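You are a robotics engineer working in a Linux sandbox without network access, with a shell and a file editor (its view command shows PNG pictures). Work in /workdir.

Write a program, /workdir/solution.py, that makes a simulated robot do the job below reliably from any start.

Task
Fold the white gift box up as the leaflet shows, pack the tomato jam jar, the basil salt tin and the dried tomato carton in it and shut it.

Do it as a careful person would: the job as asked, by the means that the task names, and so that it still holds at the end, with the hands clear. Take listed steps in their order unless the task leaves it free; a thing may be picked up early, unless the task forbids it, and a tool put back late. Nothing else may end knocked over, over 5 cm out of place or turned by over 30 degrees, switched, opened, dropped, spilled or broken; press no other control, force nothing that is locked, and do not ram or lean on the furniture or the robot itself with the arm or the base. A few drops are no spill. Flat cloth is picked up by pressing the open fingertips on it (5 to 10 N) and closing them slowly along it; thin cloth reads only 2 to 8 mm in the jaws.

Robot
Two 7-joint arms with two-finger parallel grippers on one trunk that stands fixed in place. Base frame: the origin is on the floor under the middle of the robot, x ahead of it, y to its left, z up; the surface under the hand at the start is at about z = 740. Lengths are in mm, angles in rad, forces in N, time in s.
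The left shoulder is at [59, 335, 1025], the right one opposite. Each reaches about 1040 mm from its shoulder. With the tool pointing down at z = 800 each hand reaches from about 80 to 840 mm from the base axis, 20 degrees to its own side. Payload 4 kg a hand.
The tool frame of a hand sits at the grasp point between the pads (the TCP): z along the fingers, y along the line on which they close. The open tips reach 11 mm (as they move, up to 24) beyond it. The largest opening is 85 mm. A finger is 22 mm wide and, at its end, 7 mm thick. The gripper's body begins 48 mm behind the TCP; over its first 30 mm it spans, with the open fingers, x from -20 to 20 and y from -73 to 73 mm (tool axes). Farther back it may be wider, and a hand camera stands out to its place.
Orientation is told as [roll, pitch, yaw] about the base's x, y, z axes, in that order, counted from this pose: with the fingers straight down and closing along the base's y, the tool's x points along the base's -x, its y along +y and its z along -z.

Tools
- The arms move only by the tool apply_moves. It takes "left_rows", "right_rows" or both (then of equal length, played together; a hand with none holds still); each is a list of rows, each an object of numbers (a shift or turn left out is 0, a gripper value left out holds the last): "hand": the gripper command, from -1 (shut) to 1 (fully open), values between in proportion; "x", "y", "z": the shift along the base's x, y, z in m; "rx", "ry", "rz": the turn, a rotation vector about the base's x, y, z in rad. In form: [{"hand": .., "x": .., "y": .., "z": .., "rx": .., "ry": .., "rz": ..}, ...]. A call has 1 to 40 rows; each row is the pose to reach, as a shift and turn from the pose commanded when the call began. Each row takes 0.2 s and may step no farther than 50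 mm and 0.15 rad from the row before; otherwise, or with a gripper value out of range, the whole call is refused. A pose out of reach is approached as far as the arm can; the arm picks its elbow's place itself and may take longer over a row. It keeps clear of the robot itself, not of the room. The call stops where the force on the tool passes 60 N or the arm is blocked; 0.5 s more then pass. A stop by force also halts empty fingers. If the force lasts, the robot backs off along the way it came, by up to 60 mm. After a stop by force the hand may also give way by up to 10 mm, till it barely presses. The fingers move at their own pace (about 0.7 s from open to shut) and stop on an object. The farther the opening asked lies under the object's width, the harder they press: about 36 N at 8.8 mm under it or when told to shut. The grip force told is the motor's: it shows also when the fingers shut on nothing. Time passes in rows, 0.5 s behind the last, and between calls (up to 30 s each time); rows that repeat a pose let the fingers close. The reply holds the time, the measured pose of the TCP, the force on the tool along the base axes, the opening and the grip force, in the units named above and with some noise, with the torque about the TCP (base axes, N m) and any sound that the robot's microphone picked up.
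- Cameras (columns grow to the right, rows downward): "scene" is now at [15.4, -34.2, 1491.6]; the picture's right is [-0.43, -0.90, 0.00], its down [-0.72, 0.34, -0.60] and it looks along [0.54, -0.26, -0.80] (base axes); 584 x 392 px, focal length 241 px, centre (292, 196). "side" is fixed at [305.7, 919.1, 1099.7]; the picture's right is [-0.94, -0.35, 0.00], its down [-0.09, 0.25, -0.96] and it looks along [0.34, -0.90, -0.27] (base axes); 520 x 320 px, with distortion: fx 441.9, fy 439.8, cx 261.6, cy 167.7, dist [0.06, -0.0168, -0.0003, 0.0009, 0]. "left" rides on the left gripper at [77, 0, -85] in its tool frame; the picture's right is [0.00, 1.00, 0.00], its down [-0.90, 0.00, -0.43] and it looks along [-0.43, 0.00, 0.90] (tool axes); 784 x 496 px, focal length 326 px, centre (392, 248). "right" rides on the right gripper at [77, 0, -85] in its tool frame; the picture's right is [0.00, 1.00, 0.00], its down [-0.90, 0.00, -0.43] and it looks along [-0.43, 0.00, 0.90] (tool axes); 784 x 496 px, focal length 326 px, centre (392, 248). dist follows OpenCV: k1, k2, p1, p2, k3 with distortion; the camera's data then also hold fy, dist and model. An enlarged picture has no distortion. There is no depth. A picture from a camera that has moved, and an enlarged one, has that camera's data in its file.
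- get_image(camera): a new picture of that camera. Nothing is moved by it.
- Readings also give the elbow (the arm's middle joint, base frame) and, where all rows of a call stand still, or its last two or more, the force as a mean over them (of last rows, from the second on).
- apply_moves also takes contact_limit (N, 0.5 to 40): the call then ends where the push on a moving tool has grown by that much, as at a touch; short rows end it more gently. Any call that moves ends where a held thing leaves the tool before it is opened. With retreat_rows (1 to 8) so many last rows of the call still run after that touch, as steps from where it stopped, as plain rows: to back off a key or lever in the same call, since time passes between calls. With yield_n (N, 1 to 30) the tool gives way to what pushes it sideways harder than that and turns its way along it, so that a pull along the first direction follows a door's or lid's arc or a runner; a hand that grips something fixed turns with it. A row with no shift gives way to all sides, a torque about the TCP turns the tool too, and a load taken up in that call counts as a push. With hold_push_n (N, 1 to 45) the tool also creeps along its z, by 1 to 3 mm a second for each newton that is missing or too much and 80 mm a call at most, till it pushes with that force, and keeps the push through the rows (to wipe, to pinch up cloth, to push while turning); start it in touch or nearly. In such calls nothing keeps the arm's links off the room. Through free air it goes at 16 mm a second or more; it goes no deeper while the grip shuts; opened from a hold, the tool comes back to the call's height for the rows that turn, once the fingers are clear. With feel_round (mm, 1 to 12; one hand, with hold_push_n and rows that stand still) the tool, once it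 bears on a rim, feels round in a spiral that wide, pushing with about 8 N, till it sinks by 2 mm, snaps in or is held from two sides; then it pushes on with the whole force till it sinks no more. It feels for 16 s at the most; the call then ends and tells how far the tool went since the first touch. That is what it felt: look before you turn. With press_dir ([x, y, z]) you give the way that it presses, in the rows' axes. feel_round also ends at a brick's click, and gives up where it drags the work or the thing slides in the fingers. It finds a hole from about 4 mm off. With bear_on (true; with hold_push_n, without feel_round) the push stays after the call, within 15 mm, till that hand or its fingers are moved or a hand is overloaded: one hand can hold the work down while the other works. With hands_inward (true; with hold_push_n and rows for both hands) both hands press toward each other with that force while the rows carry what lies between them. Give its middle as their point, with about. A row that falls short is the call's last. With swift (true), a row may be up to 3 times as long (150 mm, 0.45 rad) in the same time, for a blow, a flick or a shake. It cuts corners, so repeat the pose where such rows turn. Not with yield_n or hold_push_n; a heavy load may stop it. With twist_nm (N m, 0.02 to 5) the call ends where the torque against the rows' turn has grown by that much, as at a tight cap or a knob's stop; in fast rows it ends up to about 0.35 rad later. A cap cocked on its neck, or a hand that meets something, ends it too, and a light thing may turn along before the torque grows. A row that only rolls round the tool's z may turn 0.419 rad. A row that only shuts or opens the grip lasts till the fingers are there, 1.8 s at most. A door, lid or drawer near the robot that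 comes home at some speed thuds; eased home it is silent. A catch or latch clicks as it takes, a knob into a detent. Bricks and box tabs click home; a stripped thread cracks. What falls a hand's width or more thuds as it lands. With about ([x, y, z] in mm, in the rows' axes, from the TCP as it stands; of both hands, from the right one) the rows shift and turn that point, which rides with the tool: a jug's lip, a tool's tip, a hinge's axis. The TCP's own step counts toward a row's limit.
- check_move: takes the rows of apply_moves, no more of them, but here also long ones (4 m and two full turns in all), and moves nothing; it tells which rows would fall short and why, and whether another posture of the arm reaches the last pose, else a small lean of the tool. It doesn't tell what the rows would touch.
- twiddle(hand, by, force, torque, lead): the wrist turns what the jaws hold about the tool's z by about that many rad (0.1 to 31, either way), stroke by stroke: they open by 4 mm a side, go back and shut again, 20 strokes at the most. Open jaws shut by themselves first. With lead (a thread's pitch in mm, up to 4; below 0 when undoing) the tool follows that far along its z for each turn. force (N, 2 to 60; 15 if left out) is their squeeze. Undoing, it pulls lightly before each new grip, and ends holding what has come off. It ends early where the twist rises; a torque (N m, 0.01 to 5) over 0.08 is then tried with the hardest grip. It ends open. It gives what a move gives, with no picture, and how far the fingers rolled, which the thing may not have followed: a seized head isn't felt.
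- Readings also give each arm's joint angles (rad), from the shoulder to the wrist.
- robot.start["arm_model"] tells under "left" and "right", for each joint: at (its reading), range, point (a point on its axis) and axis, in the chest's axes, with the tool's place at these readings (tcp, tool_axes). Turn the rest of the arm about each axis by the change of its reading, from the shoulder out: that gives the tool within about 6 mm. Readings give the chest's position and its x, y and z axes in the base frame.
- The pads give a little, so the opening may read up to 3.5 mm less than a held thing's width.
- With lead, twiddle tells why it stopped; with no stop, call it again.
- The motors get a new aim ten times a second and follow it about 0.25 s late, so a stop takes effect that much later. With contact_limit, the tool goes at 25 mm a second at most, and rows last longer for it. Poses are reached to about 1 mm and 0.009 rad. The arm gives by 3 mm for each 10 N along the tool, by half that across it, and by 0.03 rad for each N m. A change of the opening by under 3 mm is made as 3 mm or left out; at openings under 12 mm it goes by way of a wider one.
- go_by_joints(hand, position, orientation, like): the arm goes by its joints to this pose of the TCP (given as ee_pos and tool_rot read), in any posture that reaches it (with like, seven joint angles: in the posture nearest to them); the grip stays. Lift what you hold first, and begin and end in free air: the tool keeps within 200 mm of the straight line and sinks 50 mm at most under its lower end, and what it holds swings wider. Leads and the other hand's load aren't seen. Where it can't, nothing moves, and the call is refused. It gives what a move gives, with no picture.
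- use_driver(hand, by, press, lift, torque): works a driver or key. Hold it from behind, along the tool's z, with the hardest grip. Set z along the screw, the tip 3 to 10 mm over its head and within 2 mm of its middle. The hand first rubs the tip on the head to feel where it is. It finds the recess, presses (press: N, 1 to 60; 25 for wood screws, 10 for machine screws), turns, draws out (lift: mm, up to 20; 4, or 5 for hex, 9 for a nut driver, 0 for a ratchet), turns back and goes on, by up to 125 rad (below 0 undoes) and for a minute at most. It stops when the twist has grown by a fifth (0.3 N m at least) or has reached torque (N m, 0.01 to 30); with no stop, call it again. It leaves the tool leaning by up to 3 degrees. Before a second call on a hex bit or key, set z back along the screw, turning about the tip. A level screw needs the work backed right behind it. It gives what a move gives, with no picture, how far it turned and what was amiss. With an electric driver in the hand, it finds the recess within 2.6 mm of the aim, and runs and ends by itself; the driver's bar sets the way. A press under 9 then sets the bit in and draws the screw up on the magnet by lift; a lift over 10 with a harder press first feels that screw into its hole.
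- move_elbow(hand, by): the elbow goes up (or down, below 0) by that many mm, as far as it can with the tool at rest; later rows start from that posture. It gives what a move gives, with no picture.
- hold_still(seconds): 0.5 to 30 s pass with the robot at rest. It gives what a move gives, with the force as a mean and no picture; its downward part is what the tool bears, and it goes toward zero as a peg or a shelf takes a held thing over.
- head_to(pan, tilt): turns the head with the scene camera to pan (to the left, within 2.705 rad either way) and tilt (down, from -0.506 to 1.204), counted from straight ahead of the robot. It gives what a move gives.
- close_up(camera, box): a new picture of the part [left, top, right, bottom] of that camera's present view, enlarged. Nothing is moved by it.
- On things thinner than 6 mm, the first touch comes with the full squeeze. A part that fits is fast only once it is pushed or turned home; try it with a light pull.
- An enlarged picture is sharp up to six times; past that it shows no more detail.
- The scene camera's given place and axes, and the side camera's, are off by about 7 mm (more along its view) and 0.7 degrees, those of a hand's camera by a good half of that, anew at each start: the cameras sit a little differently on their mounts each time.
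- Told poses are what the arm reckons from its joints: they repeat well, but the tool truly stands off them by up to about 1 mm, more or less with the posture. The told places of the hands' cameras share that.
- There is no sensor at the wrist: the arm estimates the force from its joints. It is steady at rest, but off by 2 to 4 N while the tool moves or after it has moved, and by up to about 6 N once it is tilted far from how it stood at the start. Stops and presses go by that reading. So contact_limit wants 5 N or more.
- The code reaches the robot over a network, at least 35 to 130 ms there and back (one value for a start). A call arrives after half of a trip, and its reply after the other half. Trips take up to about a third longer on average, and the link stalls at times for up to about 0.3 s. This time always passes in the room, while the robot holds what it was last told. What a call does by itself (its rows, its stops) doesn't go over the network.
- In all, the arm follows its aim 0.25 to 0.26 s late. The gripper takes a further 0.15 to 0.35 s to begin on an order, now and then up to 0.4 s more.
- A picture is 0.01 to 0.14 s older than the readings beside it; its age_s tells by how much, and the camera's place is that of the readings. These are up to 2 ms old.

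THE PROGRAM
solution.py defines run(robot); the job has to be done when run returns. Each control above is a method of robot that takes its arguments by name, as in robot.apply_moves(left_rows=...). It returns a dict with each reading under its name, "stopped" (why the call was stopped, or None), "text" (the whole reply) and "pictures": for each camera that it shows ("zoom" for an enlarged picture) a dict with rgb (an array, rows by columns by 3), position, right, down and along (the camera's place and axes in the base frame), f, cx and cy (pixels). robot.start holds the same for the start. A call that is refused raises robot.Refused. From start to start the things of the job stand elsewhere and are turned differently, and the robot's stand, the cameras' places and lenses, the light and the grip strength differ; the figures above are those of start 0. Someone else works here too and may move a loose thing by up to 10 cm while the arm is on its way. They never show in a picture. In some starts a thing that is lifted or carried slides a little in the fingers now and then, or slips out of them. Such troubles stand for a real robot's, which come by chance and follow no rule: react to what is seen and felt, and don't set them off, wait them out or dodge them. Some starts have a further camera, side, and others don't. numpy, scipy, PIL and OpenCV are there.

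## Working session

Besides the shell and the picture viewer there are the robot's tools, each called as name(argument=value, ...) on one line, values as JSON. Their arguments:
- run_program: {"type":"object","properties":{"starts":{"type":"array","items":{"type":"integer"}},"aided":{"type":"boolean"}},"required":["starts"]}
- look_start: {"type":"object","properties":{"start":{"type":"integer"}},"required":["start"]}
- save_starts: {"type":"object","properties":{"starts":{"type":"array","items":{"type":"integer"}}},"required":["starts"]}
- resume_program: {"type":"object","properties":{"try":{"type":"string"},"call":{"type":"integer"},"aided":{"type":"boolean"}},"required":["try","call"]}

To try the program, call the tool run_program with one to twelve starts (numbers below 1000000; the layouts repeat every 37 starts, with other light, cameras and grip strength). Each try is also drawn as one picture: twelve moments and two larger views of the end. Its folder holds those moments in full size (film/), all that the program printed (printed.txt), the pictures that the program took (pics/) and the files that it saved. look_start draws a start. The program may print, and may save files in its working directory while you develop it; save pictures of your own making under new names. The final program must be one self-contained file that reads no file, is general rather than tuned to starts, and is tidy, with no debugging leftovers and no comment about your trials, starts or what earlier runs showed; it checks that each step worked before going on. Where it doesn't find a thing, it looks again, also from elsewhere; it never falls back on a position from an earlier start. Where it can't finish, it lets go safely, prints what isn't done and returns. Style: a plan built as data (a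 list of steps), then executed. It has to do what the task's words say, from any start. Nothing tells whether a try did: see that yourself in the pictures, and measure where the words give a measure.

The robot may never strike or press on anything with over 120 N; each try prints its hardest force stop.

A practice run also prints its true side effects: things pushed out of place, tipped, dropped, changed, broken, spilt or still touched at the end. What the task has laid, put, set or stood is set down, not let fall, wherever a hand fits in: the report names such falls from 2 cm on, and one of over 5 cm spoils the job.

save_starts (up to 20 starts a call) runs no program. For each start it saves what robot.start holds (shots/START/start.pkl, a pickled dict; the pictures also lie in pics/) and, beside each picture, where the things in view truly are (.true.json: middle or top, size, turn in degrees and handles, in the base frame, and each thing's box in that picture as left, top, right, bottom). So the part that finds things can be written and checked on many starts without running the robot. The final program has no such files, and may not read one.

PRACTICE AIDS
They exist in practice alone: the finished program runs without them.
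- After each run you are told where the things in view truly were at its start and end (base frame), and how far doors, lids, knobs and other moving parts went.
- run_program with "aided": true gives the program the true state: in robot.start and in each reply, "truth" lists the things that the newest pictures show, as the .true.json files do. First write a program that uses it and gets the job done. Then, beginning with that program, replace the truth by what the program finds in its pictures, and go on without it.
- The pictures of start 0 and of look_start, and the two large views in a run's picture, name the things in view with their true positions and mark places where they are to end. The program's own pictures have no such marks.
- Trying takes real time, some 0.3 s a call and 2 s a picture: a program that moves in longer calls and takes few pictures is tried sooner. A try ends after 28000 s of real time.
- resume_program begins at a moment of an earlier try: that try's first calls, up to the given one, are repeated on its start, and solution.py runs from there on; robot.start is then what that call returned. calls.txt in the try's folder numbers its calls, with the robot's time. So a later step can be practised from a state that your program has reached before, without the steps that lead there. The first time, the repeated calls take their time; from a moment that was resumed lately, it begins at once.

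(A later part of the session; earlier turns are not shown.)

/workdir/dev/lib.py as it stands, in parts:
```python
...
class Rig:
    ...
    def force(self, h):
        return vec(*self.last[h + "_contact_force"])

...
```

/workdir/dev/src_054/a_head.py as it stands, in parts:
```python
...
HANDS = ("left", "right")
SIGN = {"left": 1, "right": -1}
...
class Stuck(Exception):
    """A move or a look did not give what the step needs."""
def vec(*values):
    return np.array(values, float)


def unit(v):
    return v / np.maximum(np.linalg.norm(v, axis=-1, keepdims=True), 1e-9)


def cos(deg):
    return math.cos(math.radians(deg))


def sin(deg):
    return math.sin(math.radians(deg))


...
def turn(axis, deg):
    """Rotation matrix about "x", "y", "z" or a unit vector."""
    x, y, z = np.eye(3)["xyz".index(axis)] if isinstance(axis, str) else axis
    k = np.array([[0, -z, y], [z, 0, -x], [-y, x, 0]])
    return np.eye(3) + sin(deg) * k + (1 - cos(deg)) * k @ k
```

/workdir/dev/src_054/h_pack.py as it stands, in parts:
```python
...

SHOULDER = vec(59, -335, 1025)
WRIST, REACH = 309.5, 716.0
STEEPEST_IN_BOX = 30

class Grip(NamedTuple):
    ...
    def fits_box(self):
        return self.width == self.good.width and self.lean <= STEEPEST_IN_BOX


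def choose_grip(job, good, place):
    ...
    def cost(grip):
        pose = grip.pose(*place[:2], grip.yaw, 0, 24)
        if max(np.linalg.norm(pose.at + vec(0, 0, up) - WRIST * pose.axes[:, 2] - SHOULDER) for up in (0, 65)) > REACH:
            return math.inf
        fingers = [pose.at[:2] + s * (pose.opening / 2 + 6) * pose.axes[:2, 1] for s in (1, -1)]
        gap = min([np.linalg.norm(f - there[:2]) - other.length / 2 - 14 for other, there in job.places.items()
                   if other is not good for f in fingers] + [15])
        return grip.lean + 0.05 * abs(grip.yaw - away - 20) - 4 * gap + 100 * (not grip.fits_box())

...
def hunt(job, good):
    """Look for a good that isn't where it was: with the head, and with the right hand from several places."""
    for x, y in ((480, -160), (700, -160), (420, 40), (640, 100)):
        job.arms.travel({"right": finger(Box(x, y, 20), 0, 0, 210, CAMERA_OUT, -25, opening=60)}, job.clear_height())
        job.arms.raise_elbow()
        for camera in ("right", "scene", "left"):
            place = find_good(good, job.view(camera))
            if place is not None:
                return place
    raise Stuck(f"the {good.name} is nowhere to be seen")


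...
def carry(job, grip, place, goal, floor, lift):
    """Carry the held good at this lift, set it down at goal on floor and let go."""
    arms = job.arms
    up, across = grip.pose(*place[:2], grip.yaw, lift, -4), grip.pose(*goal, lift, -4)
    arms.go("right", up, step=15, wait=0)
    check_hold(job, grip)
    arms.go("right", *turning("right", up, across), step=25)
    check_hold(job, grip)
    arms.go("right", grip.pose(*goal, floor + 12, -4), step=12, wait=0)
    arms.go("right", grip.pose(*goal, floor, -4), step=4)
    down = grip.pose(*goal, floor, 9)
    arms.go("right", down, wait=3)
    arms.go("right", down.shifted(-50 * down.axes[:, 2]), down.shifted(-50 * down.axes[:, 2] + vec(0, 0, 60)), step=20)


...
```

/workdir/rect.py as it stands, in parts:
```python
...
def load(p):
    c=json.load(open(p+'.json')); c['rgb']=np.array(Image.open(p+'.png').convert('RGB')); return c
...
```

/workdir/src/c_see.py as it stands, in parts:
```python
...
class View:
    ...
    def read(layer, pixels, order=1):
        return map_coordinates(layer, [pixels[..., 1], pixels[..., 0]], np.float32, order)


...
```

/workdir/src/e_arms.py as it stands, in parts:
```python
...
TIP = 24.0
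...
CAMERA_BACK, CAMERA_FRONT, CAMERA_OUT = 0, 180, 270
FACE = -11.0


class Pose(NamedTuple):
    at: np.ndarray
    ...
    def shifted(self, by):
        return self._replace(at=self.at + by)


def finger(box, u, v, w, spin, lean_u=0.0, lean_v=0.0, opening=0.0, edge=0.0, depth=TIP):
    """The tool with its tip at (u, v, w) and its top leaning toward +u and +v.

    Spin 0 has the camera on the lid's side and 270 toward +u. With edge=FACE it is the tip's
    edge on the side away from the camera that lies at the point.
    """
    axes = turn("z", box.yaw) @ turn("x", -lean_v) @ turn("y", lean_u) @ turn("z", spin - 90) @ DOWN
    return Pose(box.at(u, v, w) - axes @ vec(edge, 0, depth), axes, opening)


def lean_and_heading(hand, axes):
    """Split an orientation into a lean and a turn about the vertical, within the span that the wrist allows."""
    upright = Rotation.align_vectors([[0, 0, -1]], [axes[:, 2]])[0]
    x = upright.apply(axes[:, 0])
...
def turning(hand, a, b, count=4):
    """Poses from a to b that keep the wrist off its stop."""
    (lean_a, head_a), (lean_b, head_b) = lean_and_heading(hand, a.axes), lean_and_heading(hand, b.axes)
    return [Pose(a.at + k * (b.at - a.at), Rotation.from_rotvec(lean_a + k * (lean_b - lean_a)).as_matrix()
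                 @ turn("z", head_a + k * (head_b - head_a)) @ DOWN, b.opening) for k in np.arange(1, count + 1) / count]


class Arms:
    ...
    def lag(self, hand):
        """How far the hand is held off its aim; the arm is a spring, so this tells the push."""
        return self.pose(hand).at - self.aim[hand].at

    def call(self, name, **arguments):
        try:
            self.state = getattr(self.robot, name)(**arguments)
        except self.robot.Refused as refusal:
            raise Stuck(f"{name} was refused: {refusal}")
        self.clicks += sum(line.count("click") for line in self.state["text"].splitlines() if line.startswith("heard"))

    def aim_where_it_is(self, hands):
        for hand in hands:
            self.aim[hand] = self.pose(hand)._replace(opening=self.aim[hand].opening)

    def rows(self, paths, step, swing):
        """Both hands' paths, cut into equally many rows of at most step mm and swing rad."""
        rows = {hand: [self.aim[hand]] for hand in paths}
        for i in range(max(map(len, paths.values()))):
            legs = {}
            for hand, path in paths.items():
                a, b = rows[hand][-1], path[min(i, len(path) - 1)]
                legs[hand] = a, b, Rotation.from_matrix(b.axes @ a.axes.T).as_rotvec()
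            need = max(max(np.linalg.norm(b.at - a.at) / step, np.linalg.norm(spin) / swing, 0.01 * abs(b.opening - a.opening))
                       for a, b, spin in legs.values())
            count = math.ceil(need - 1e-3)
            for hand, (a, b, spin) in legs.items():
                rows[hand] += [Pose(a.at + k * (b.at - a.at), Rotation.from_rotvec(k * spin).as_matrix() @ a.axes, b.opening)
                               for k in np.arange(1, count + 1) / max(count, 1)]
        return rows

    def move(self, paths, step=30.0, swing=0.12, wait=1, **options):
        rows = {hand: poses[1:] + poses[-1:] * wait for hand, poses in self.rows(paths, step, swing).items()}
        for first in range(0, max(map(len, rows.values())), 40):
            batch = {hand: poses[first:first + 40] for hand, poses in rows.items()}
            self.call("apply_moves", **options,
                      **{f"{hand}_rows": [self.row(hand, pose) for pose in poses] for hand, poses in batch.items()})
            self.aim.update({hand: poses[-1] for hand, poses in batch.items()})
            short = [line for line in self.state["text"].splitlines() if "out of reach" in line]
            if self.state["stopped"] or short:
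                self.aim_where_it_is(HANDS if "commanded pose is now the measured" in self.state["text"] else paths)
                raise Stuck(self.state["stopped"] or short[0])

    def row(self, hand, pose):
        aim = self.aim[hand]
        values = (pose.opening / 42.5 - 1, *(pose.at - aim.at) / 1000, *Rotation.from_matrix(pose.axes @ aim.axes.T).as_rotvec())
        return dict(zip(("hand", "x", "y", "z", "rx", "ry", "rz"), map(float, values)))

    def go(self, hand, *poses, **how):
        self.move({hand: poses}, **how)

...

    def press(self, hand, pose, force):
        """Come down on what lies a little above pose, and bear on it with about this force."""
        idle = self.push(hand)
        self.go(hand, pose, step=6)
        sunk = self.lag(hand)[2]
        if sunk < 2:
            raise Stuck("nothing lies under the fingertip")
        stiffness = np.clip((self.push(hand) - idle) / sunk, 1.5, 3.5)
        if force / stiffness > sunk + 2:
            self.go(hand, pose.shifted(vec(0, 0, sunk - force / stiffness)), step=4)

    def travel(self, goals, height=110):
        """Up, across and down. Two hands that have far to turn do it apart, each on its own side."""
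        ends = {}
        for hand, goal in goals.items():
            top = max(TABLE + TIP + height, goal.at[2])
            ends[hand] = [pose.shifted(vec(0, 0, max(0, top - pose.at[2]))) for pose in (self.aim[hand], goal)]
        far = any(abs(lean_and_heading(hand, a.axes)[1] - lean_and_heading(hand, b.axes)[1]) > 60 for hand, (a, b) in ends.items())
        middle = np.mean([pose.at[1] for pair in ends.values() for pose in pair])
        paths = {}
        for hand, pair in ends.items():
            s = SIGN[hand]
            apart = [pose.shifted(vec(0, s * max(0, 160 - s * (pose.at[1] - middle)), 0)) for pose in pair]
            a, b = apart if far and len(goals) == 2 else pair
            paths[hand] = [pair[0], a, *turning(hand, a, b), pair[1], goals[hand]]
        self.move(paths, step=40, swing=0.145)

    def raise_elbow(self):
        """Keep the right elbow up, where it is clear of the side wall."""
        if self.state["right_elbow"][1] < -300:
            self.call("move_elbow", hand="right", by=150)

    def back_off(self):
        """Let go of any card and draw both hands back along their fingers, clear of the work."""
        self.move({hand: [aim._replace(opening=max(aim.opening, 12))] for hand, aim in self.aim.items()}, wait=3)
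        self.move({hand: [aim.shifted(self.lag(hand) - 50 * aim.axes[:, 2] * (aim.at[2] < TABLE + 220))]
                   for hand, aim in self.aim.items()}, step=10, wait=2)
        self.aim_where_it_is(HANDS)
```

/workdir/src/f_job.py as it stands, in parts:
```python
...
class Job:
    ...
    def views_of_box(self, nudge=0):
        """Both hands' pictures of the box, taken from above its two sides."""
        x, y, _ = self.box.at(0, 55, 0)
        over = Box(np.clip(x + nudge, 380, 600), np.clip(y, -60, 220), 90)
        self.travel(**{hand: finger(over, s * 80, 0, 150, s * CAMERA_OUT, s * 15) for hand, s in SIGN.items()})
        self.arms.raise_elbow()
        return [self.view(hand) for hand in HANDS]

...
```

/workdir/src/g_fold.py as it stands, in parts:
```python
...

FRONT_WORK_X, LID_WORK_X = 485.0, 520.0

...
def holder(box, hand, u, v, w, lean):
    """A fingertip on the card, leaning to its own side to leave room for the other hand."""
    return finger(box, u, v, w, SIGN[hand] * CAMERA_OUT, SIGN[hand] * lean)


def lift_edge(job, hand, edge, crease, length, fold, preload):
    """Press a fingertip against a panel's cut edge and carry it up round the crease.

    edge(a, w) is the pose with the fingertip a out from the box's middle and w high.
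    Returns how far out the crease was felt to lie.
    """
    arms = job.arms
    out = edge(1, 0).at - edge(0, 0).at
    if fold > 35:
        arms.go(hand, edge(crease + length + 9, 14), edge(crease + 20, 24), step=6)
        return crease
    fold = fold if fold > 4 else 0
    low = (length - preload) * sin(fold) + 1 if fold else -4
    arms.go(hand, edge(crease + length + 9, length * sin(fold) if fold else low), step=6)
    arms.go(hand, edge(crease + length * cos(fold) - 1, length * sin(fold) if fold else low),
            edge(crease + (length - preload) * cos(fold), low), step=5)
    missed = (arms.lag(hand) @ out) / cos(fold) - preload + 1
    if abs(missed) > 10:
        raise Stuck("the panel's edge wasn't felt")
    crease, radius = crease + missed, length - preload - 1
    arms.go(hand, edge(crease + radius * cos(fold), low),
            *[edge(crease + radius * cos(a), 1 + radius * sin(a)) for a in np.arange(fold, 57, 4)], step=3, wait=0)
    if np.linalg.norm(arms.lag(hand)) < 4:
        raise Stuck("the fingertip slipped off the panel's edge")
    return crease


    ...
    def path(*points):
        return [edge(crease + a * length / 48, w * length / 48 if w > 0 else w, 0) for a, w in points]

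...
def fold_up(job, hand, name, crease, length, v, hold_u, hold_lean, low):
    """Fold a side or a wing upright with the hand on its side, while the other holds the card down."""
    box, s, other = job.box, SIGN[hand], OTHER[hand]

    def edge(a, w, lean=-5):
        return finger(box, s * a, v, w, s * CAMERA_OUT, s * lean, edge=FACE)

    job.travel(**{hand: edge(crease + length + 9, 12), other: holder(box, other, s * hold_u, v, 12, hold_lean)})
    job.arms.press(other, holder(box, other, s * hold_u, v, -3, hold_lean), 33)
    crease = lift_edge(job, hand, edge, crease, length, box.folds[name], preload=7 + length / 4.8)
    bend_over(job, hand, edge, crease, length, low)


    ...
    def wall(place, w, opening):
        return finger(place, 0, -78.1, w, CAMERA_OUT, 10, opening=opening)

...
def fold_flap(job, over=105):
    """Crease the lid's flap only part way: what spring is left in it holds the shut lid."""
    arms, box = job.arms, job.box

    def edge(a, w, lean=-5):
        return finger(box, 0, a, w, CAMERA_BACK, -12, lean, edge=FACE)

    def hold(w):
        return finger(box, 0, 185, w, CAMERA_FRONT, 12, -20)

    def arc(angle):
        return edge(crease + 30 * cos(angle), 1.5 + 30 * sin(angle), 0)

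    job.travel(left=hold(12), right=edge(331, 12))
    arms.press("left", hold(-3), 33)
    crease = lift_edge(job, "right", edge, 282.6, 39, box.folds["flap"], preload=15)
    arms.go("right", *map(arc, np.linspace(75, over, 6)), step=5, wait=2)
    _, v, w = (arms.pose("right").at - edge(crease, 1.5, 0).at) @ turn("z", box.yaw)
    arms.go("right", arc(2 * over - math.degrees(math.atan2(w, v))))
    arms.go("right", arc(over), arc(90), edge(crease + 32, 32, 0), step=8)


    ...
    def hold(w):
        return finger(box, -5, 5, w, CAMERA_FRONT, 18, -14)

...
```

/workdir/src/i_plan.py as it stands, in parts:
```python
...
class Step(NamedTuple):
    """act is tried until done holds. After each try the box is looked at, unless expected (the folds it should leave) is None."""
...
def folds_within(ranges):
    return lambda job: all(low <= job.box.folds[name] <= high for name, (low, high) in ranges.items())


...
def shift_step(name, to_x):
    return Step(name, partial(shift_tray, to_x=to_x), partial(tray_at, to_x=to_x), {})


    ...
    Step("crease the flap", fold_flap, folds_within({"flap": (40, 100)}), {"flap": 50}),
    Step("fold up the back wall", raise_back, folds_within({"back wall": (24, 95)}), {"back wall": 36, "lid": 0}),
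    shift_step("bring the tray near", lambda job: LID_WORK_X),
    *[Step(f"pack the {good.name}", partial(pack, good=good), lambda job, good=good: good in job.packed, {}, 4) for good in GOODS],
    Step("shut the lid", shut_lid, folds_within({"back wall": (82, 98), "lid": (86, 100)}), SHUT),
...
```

```bash
cd /workdir/src; python3 - <<'E'
s=open('e_arms.py').read()
s=s.replace('''FACE = -11.0
''','''FACE = -11.0
SHOULDERS = {hand: vec(59, s * 335, 1025) for hand, s in SIGN.items()}
WRIST, REACH = 309.5, 724.0
''').replace('''        return self._replace(at=self.at + by)
''','''        return self._replace(at=self.at + by)

    def wrist(self):
        return self.at - WRIST * self.axes[:, 2]


def within_reach(hand, pose):
    """The pose, leant toward the shoulder about its fingertip as far as the arm's length makes necessary."""
    tip = pose.at + TIP * pose.axes[:, 2]
    for _ in range(60):
        if np.linalg.norm(pose.wrist() - SHOULDERS[hand]) <= REACH:
            break
        axes = turn(unit(np.cross(pose.axes[:, 2], tip - SHOULDERS[hand])), 0.5) @ pose.axes
        pose = Pose(tip - TIP * axes[:, 2], axes, pose.opening)
    return pose
''')
a=s.index('    def move(self'); b=s.index('    def row(self')
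s=s[:a]+'''    def move(self, paths, step=30.0, swing=0.12, wait=1, airborne=False, **options):
        """Play the paths. An airborne right arm near the side wall goes in short stretches and minds its elbow."""
        rows = {hand: poses[1:] + poses[-1:] * wait for hand, poses in self.rows(paths, step, swing).items()}
        near_wall = airborne and any(pose.wrist()[1] < -120 for pose in rows.get("right", ()))
        length = 4 if near_wall else 40
        for first in range(0, max(map(len, rows.values())), length):
            if near_wall:
                self.mind_elbow()
            batch = {hand: poses[first:first + length] for hand, poses in rows.items()}
            self.call("apply_moves", **options,
                      **{f"{hand}_rows": [self.row(hand, pose) for pose in poses] for hand, poses in batch.items()})
            self.aim.update({hand: poses[-1] for hand, poses in batch.items()})
            short = [line for line in self.state["text"].splitlines() if "out of reach" in line]
            if self.state["stopped"] or short:
                self.aim_where_it_is(HANDS if "commanded pose is now the measured" in self.state["text"] else paths)
                raise Stuck(self.state["stopped"] or short[0])

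'''+s[b:]
s=s.replace('''a, b = rows[hand][-1], path[min(i, len(path) - 1)]''','''a, b = rows[hand][-1], within_reach(hand, path[min(i, len(path) - 1)])''')
s=s.replace("self.move(paths, step=40, swing=0.145)","self.move(paths, step=40, swing=0.145, airborne=True)")
a=s.index('    def raise_elbow'); b=s.index('    def back_off')
s=s[:a]+'''    def mind_elbow(self):
        """Bring the right elbow up if it hangs out toward the side wall."""
        elbow = vec(*self.state["right_elbow"]) - SHOULDERS["right"]
        arm = unit(self.pose("right").wrist() - SHOULDERS["right"])
        if elbow[1] < 170 and unit(elbow - (elbow @ arm) * arm) @ unit(np.cross(arm, [0, 0, 1])) > 0.25:
            self.call("move_elbow", hand="right", by=200)

'''+s[b:]
s=s.replace('''        """Let go of any card and draw both hands back along their fingers, clear of the work."""
''','''        """Let go of any card and draw both hands back along their fingers, clear of the work."""
        self.mind_elbow()
''')
open('e_arms.py','w').write(s)

s=open('f_job.py').read()
s=s.replace("        self.arms.raise_elbow()\n","")
open('f_job.py','w').write(s)

s=open('h_pack.py').read()
s=s.replace("        job.arms.raise_elbow()\n","").replace("        arms.raise_elbow()\n","")
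s=s.replace('''SHOULDER = vec(59, -335, 1025)
WRIST, REACH = 309.5, 716.0
''','''SHOULDER = SHOULDERS["right"]
''').replace('''np.linalg.norm(pose.at + vec(0, 0, up) - WRIST * pose.axes[:, 2] - SHOULDER) for up in (0, 65)) > REACH:''','''np.linalg.norm(pose.wrist() + vec(0, 0, up) - SHOULDER) for up in (0, 65)) > REACH - 8:''')
s=s.replace('''        return grip.lean + 0.05 * abs(grip.yaw - away - 20) - 4 * gap + 100 * (not grip.fits_box())''','''        walled = max(0, SHOULDER[1] + 20 - pose.wrist()[1])
        return grip.lean + 0.05 * abs(grip.yaw - away - 20) - 4 * gap + 0.3 * walled + 100 * (not grip.fits_box())''')
s=s.replace('''*turning("right", up, across), step=25)''','''*turning("right", up, across), step=25, airborne=True)''')
open('h_pack.py','w').write(s)

s=open('g_fold.py').read()
s=s.replace("FRONT_WORK_X, LID_WORK_X = 485.0, 520.0","FRONT_WORK_X, LID_WORK_X = 485.0, 548.0")
a=s.index('    missed = (arms.lag'); b=s.index('    if np.linalg.norm(arms.lag(hand)) < 4')
s=s[:a]+'''    radius, felt = length - preload, crease
    for _ in range(2):
        felt += (arms.lag(hand) @ out) / cos(fold) - preload
        if abs(felt - crease) > 14:
            raise Stuck("the panel's edge wasn't felt")
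        arms.go(hand, edge(felt + radius * cos(fold), max(low, -0.5)), step=3)
    crease = felt
    arms.go(hand, *[edge(crease + radius * cos(a), 1 + radius * sin(a)) for a in np.arange(fold + 4, 57, 4)], step=3, wait=0)
'''+s[b:]
s=s.replace('''    job.arms.press(other, holder(box, other, s * hold_u, v, -3, hold_lean), 33)
''','''    job.arms.press(other, holder(box, other, s * hold_u, v, -3, hold_lean), 42, brace=3 * (edge(1, 0).at - edge(0, 0).at))
''').replace('''arms.press("left", hold(-3), 33)''','''arms.press("left", hold(-3), 42, brace=3 * (edge(1, 0).at - edge(0, 0).at))''')
open('g_fold.py','w').write(s)
s=open('e_arms.py').read()
s=s.replace('''def press(self, hand, pose, force):
        """Come down on what lies a little above pose, and bear on it with about this force."""''','''def press(self, hand, pose, force, brace=0):
        """Come down on what lies a little above pose and bear on it with about this force, braced by a sideways shift."""''').replace("pose.shifted(vec(0, 0, sunk - force / stiffness))","pose.shifted(brace + vec(0, 0, sunk - force / stiffness))")
open('e_arms.py','w').write(s)
s=open('i_plan.py').read()
a='''    Step("fold up the back wall", raise_back, folds_within({"back wall": (24, 95)}), {"back wall": 36, "lid": 0}),
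'''
b='''    shift_step("bring the tray near", lambda job: LID_WORK_X),
'''
s=s.replace(a+b,b+a)
open('i_plan.py','w').write(s)
E
cd /workdir; python3 - <<'E'
import json,glob,pickle,numpy as np
for s in range(27):
    T={}
    for f in glob.glob(f'shots/{s}/pics/*.true.json'):
        for t in json.load(open(f))['things']: T[t['name']]=t
    l=T.get('box leaflet')
    if l and (l['centre'][0]<830): print(s,{k:v for k,v in l.items() if k not in('name','box','px')})
E
```

```text
(no output)
```

```bash
cd /workdir; ls; ls src; wc -l src/*.py; ls runs | tail -20
```

```text
__pycache__
dev
geo.py
pics
prof.py
rect.py
runs
shots
solution.py
src
start0
summ.py
t1.py
t2.py
t_col.py
t_flat.py
t_goods.py
t_goods2.py
tl.py
tl_add.py
topm.py
v.png
a_head.py
b_model.py
c_see.py
d_goods.py
e_arms.py
f_job.py
g_fold.py
h_pack.py
i_plan.py
mk.sh
x_exp.py
z_dbg.py
   50 src/a_head.py
  132 src/b_model.py
  179 src/c_see.py
   75 src/d_goods.py
  172 src/e_arms.py
   53 src/f_job.py
  347 src/g_fold.py
  129 src/h_pack.py
   90 src/i_plan.py
   33 src/x_exp.py
   91 src/z_dbg.py
 1351 total
045_start4
046_start4
047_start4
048_start4
049_start4
050_start4
051_start4
052_start4
053_start4
054_start4
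055_start0
055_start16
055_start25
055_start7
056_start0
056_start1
056_start16
056_start21
056_start25
056_start7
```

```bash
cd /workdir/src; cat mk.sh; cat a_head.py b_model.py c_see.py
```

```text
#!/bin/bash
# mk.sh final | mk.sh dbg [python line to append] | mk.sh res RUN CALL [python line]
cd /workdir/src; cat [a-i]_*.py > ../solution.py
if [ "$1" != final ]; then cat z_dbg.py >> ../solution.py; fi
if [ "$1" = dbg ]; then echo "$2" >> ../solution.py; fi
if [ "$1" = res ]; then python3 - "$2" "$3" >> ../solution.py <<'P'
import pickle,sys,glob,base64
log=pickle.load(open(glob.glob(f'/workdir/runs/{sys.argv[1]}_*/log.pkl')[0],'rb'))
e=[e for e in log if e[0]=='step' and e[1]==int(sys.argv[2])][0]
print(f"import base64\nRESUME = pickle.loads(base64.b64decode({base64.b64encode(pickle.dumps((e[3],e[2])))!r}))\nDBG['n'] = {e[1]}")
P
echo "$4" >> ../solution.py; fi
python3 -m py_compile ../solution.py; python3 -m pyflakes ../solution.py 2>/dev/null | head
"""Fold the white gift box from its flat blank, pack the three goods in it and shut it.

Lengths are in mm and angles in degrees. The box's own axes are u (across, to the robot's left when
the lid points at the robot), v (from the front wall to the lid) and w (up from the table).
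"""
import math
from dataclasses import dataclass, field, replace
from functools import partial
from typing import Callable, NamedTuple

import cv2
import numpy as np
from scipy.ndimage import map_coordinates
from scipy.spatial.transform import Rotation

TABLE = 740.0
HANDS = ("left", "right")
SIGN = {"left": 1, "right": -1}
OTHER = {"left": "right", "right": "left"}


class Stuck(Exception):
    """A move or a look did not give what the step needs."""


def vec(*values):
    return np.array(values, float)


def unit(v):
    return v / np.maximum(np.linalg.norm(v, axis=-1, keepdims=True), 1e-9)


def cos(deg):
    return math.cos(math.radians(deg))


def sin(deg):
    return math.sin(math.radians(deg))


def wrap(deg, span=360):
    return (deg + span / 2) % span - span / 2


def turn(axis, deg):
    """Rotation matrix about "x", "y", "z" or a unit vector."""
    x, y, z = np.eye(3)["xyz".index(axis)] if isinstance(axis, str) else axis
    k = np.array([[0, -z, y], [z, 0, -x], [-y, x, 0]])
    return np.eye(3) + sin(deg) * k + (1 - cos(deg)) * k @ k


# ---------------------------------------------------------------- the box

CARD = 3.0


class Panel:
    """One convex panel of the blank, as it lies flat, hinged on its parent along its first edge."""

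    def __init__(self, parent, outline):
        self.parent = parent
        self.corners = np.array([(u, v, CARD / 2) for u, v in outline], float)
        along = unit(np.roll(self.corners, -1, 0) - self.corners)
        normals = np.cross(along, [0, 0, 1])
        self.normals = normals * np.sign((self.corners[0] - self.corners.mean(0)) @ normals[0])
        self.along = along
        self.axis = np.cross([0, 0, 1], self.normals[0])
        self.creased = np.zeros(len(outline), bool)
        self.creased[0] = parent is not None
        self.planes = np.vstack([self.normals, [0, 0, 1], [0, 0, -1]])
        self.limits = np.r_[(self.normals * self.corners).sum(1), CARD, 0]


def blank():
    def strip(v0, half0, v1, half1):
        return [(-half0, v0), (half0, v0), (half1, v1), (-half1, v1)]

    panels = {
        "base": Panel(None, strip(-81.5, 86.5, 81.5, 86.5)),
        "front wall": Panel("base", strip(-81.5, 87.8, -129.7, 87.8)),
        "wall top": Panel("front wall", strip(-129.7, 83.5, -136.5, 83.5)),
        "inner wall": Panel("wall top", strip(-136.5, 83.5, -181.3, 80.5)),
        "back wall": Panel("base", strip(81.5, 86.5, 129.4, 86.5)),
        "lid": Panel("back wall", strip(129.4, 82, 282.6, 82)),
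        "flap": Panel("lid", strip(282.6, 76.5, 321.6, 65)),
    }
    for hand, s in SIGN.items():
        for name, parent, outline in (
            ("side", "base", [(86.5, -78.2), (86.5, 78.2), (134.6, 78.2), (134.6, -78.2)]),
            ("front ear", f"{hand} side", [(89.5, -78.2), (132, -78.2), (132, -117), (122, -137), (89.5, -137)]),
            ("back ear", f"{hand} side", [(89.5, 78.2), (132, 78.2), (132, 112), (122, 132), (89.5, 132)]),
            ("wing", "lid", [(82, 274.5), (82, 135), (89, 137), (97, 142), (105, 150), (121.5, 178), (121.5, 259)]),
        ):
            panels[f"{hand} {name}"] = Panel(parent, [(s * u, v) for u, v in outline])
    for panel in list(panels.values())[1:]:
        parent = panels[panel.parent]
        parent.creased[np.argmin(parent.normals @ panel.normals[0])] = True
    return panels


PANELS = blank()
CREASES = [name for name in PANELS if name != "base"]


@dataclass
class Box:
    """Where the box stands and how far each crease is folded."""
    x: float
    y: float
    yaw: float
    folds: dict = field(default_factory=lambda: dict.fromkeys(CREASES, 0.0))

    def folded(self, changes):
        return replace(self, folds={**self.folds, **changes})

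    def at(self, u, v, w):
        return vec(self.x, self.y, TABLE) + turn("z", self.yaw) @ vec(u, v, w)

    def local(self, point):
        return (point - vec(self.x, self.y, TABLE)) @ turn("z", self.yaw)

    def placings(self):
        """For each panel, the rotation and shift that take it from the flat blank into the room."""
        placed = {"base": (turn("z", self.yaw), vec(self.x, self.y, TABLE))}
        for name in CREASES:
            panel = PANELS[name]
            r, t = placed[panel.parent]
            bend = turn(panel.axis, self.folds[name])
            placed[name] = r @ bend, t + r @ (panel.corners[0] - bend @ panel.corners[0])
        return placed


def first_hits(placed, eye, points):
    """For the rays from eye through the points: the panel each meets first (-1: none), and whether on white card."""
    nearest = np.full(len(points), np.inf)
    index = np.full(len(points), -1)
    white = np.zeros(len(points), bool)
    for i, (name, panel) in enumerate(PANELS.items()):
        r, t = placed[name]
        planes = panel.planes @ r.T
        slope = (points - eye) @ planes.T
        reach = (panel.limits - planes @ (eye - t)) / np.where(slope == 0, 1e-12, slope)
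        entries = np.where(slope < 0, reach, -np.inf)
        enter = entries.max(1)
        met = (enter < np.where(slope < 0, np.inf, reach).min(1)) & (enter > 0) & (enter < nearest)
        nearest[met], index[met] = enter[met], i
        white[met] = np.r_[panel.creased, True, True][entries.argmax(1)[met]]
    return index, white


def outline_marks(placed, eye, spacing):
    """Points where white card ends as seen from eye: their panels, flat-blank places and outward directions."""
    marks = []
    for i, (name, panel) in enumerate(PANELS.items()):
        r, t = placed[name]
        seen_from = (eye - t) @ r
        face = vec(0, 0, math.copysign(CARD / 2, seen_from[2] - CARD / 2))
        for k, (a, b) in enumerate(zip(panel.corners, np.roll(panel.corners, -1, 0))):
            count = max(1, round(np.linalg.norm(b - a) / spacing))
            line = a + (b - a) * ((np.arange(count) + 0.5) / count)[:, None]
            across = unit(np.cross(line - seen_from, panel.along[k]))
            if not panel.creased[k]:
                sides = [(line + face, across * np.sign(across @ panel.normals[k])[:, None], 1.0)]
            elif k == 0 and panel.parent:
                sides = [(line + s * across * CARD / 2, s * across, 2.2) for s in (1, -1)]
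            else:
                continue
            for flat, out, depth in sides:
                marks.append((np.full(count, i), flat, flat @ r.T + t, out @ r.T, np.full(count, depth)))
    index, flat, points, out, depth = (np.concatenate(column) for column in zip(*marks))
    inner, inner_white = first_hits(placed, eye, points - out * depth[:, None])
    _, outer_white = first_hits(placed, eye, points + out * 1.6)
    parents = np.array([list(PANELS).index(panel.parent or "base") for panel in PANELS.values()])
    own = (inner == index) | ((depth > 1) & (inner == parents[index]))
    keep = own & inner_white & ~outer_white
    return index[keep], flat[keep], out[keep]


def in_room(placed, index, flat):
    turns, shifts = (np.array(column) for column in zip(*placed.values()))
    return np.einsum("nij,nj->ni", turns[index], flat) + shifts[index]


# ---------------------------------------------------------------- seeing

MOUNT_DOUBT = vec(4, 4, 4, 0.007, 0.007, 0.007)
ROUNDS = ((12, 4), (8, 2.5), (5, 1.5), (3, 0.8), (3, 0.6))
SCANS = {"front wall": (0, 100, 5), "back wall": (-4, 100, 1.5), "lid": (-12, 100, 1.5)}


class View:
    """One picture, with the camera's told place and the mount's estimated error (a shift and a turn)."""

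    def __init__(self, camera, picture, mount):
        self.camera, self.mount = camera, mount
        self.told = vec(*picture["position"])
        self.axes = vec(picture["right"], picture["down"], picture["along"])
        self.f, self.centre = picture["f"], vec(picture["cx"], picture["cy"]) - 0.5
        rgb = np.asarray(picture["rgb"], np.float32)
        self.blue = cv2.GaussianBlur(rgb[..., 2], (0, 0), 0.6)
        red, green, blue = np.moveaxis(np.log(cv2.GaussianBlur(rgb, (0, 0), 1.0) + 4), -1, 0)
        rows, columns = np.indices(red.shape)
        self.free = np.ones(red.shape, bool)
        if camera in HANDS:
            self.free = rows < 282 + np.maximum(0, 0.5 * (np.abs(columns - self.centre[0]) - 50))
        self.tint = np.dstack([green - red, blue - green])
        wooden = self.free & (blue - red < -0.4) & (blue - red > -1.0)
        self.wood = np.median(self.tint[wooden], 0) if wooden.any() else vec(-0.3, -0.35)
        bright = self.blue / np.median(self.blue[wooden]) if wooden.any() else self.blue / 60
        self.white = np.clip(((blue - red) - self.wood.sum() - 0.14) / 0.2, 0, 1) * np.clip((bright - 0.6) / 0.3, 0, 1)

    def eye(self, mount=None):
        return self.told + (self.mount if mount is None else mount)[:3] @ self.axes

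    def project(self, points, mount=None):
        mount = self.mount if mount is None else mount
        p = (points - self.eye(mount)) @ (Rotation.from_rotvec(mount[3:]).as_matrix() @ self.axes).T
        return self.centre + self.f * p[..., :2] / np.maximum(p[..., 2:], 1)

    def on_level(self, pixel, z):
        ray = np.r_[(pixel - self.centre) / self.f, 1] @ Rotation.from_rotvec(self.mount[3:]).as_matrix() @ self.axes
        return self.eye() + ray * (z - self.eye()[2]) / ray[2]

    @staticmethod
    def read(layer, pixels, order=1):
        return map_coordinates(layer, [pixels[..., 1], pixels[..., 0]], np.float32, order)


def match_edges(box, view, reach, spacing=5.0):
    """Look across the model's outline, up to reach each way, for the nearest step from white card to darker."""
    placed = box.placings()
    index, flat, out = outline_marks(placed, view.eye(), spacing)
    points = in_room(placed, index, flat)
    pixels = view.project(points)
    per_mm = view.project(points + out) - pixels
    shown = (view.read(view.free, pixels + 4 * per_mm, 0) > 0) & (view.read(view.free, pixels - 4 * per_mm, 0) > 0)
    index, flat, pixels, per_mm = index[shown], flat[shown], pixels[shown], per_mm[shown]
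    steps = np.arange(-reach - 2, reach + 2.01, 0.25)
    line = pixels[:, None] + steps[None, :, None] * per_mm[:, None]
    blue, white = view.read(view.blue, line), view.read(view.white, line)
    drop = blue[:, 4:-12] - blue[:, 12:-4]
    peak = (drop[:, 1:-1] >= drop[:, :-2]) & (drop[:, 1:-1] > drop[:, 2:])
    good = peak & (drop[:, 1:-1] > 0.14 * blue[:, 5:-13]) & (white[:, 1:-17] > 0.4) & (white[:, 15:-3] < 0.9)
    misses = np.where(good, steps[9:-9], np.inf)
    miss = np.take_along_axis(misses, np.abs(misses).argmin(1)[:, None], 1)[:, 0]
    return index, flat, pixels, per_mm, miss


def fit_box(box, views, doubts, calibrate=False, rounds=ROUNDS):
    """Fit place and folds (doubts: how unsure each is) to the pictures; with calibrate also the cameras' mounts."""
    mounts = {view.camera: view.mount for view in views} if calibrate else {}
    prior = np.r_[box.x, box.y, box.yaw, [box.folds[name] for name in doubts], np.zeros(6 * len(mounts))]
    spread = np.r_[30, 30, 15, list(doubts.values()), np.tile(MOUNT_DOUBT, len(mounts))]
    state = np.r_[prior[:3 + len(doubts)], np.ravel(list(mounts.values()))]

    def unpack(values):
        fitted = Box(*values[:3], {**box.folds, **dict(zip(doubts, values[3:]))})
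        return fitted, dict(zip(mounts, values[3 + len(doubts):].reshape(-1, 6)))

    def misfit(values, matches):
        fitted, tried = unpack(values)
        placed = fitted.placings()
        return np.concatenate([
            ((view.project(in_room(placed, index, flat), tried.get(view.camera)) - pixels) * per_mm).sum(1)
            / (per_mm ** 2).sum(1) - miss for view, (index, flat, pixels, per_mm, miss) in zip(views, matches)])

    for reach, scale in rounds:
        matches = [match_edges(unpack(state)[0], view, reach) for view in views]
        matches = [[column[np.isfinite(match[-1])] for column in match] for match in matches]
        errors = misfit(state, matches)
        slopes = np.column_stack([(misfit(state + nudge, matches) - errors) * 100 for nudge in np.diag(spread / 100)])
        offset, step = (state - prior) / spread, np.zeros(len(state))
        for _ in range(6):
            weights = 1 / (scale ** 2 + (errors + slopes @ step) ** 2) / 2
            step = -np.linalg.solve((slopes.T * weights) @ slopes + np.eye(len(state)), (slopes.T * weights) @ errors + offset)
        state = state + step * spread
        for camera, mount in unpack(state)[1].items():
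            mounts[camera][:] = mount
    return unpack(state)[0]


def agreement(box, views, names=PANELS, within=1.5):
    """How many of these panels' outline marks lie on an edge in the pictures, and how many marks show."""
    wanted = [list(PANELS).index(name) for name in names]
    misses = np.concatenate([miss[np.isin(index, wanted)]
                             for index, *_, miss in (match_edges(box, view, 3) for view in views)])
    return int((np.abs(misses) < within).sum()), len(misses)


def search_box(box, views, radius, swing):
    """The places within radius and swing of box at which white lies just inside its outline and none outside."""
    offsets = np.arange(-radius, radius + 1, 12.0)
    shifts = np.stack(np.meshgrid(offsets, offsets, [0]), -1).reshape(-1, 1, 3)
    found = []
    for yaw in box.yaw + np.arange(-swing, swing + 1, 4.0):
        turned = replace(box, yaw=yaw)
        placed = turned.placings()
        score = 0
        for view in views:
            index, flat, out = outline_marks(placed, view.eye(), 25)
            points = in_room(placed, index, flat)
            sides = [view.project(points + s * 8 * out + shifts) for s in (-1, 1)]
            shown = view.read(view.free, sides[0], 0) * view.read(view.free, sides[1], 0)
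            score = score + (shown * (view.read(view.white, sides[0], 0) - view.read(view.white, sides[1], 0))).sum(1)
        best = score.argmax()
        found.append((score[best], replace(turned, x=box.x + shifts[best, 0, 0], y=box.y + shifts[best, 0, 1])))
    return [place for _, place in sorted(found, key=lambda pair: -pair[0])[:3]]


def fit_score(box, views):
    met, shown = agreement(box, views, within=2.0)
    return met - 0.7 * (shown - met)


def scan_fold(box, views, name):
    """The box with this crease at the angle that explains the pictures best; the front wall goes with its inner wall."""
    low, high, step = SCANS.get(name, (-60 if "ear" in name else -4, 176, 4))
    tries = [{name: angle} for angle in np.arange(low, high, step)]
    if name == "front wall":
        tries = [{**front, "wall top": max(0.1 * roll, roll - 90), "inner wall": min(0.9 * roll, 90)}
                 for front in tries for roll in range(20, 181, 16)]
    return max((box.folded(changes) for changes in [{}, *tries]),
               key=lambda tried: fit_score(tried, views) - 0.03 * abs(tried.folds[name] - box.folds[name]))


def read_box(box, views, expected, fixed):
    """Fit the box to the pictures, given that the creases in expected may have gone there or anywhere else."""
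    fits, expected = [], {name: angle for name, angle in expected.items() if name not in fixed}
    for start in [box.folded(expected), box] if expected else [box]:
        doubts = {name: 8 for name in CREASES if name not in fixed and (name in expected or abs(start.folds[name]) > 5)}
        fitted = fit_box(start, views, doubts)
        doubtful = [name for name in expected if not seen_well(fitted, views, name)]
        for name in doubtful:
            fitted = scan_fold(fitted, views, name)
        fits.append(fit_box(fitted, views, doubts, rounds=ROUNDS[2:]))
        if not doubtful:
            break
    return max(fits, key=lambda fitted: fit_score(fitted, views) + 5 * (fitted is fits[0]))


def seen_well(box, views, name):
    met, shown = agreement(box, views, [name])
    return met > 0.6 * shown


def share(box, views, within=1.5):
    met, shown = agreement(box, views, within=within)
    return met / max(shown, 100)


def find_box(box, views, expected, fixed, calibrate):
    """Read the box where it was, else wherever it has gone nearby; None if no reading matches the pictures."""
    best = read_box(box, views, expected, fixed)
    if share(best, views) < 0.8:
        places = [fit_box(place, views, {}) for place in search_box(box.folded(expected), views, 140, 48)]
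        place = max(places, key=lambda fitted: fit_score(fitted, views))
        best = max(best, read_box(replace(place, folds=box.folds), views, expected, fixed), key=partial(share, views=views))
    if calibrate:
        best = fit_box(best, views, {}, calibrate)
    return best if share(best, views) > 0.58 else None
```

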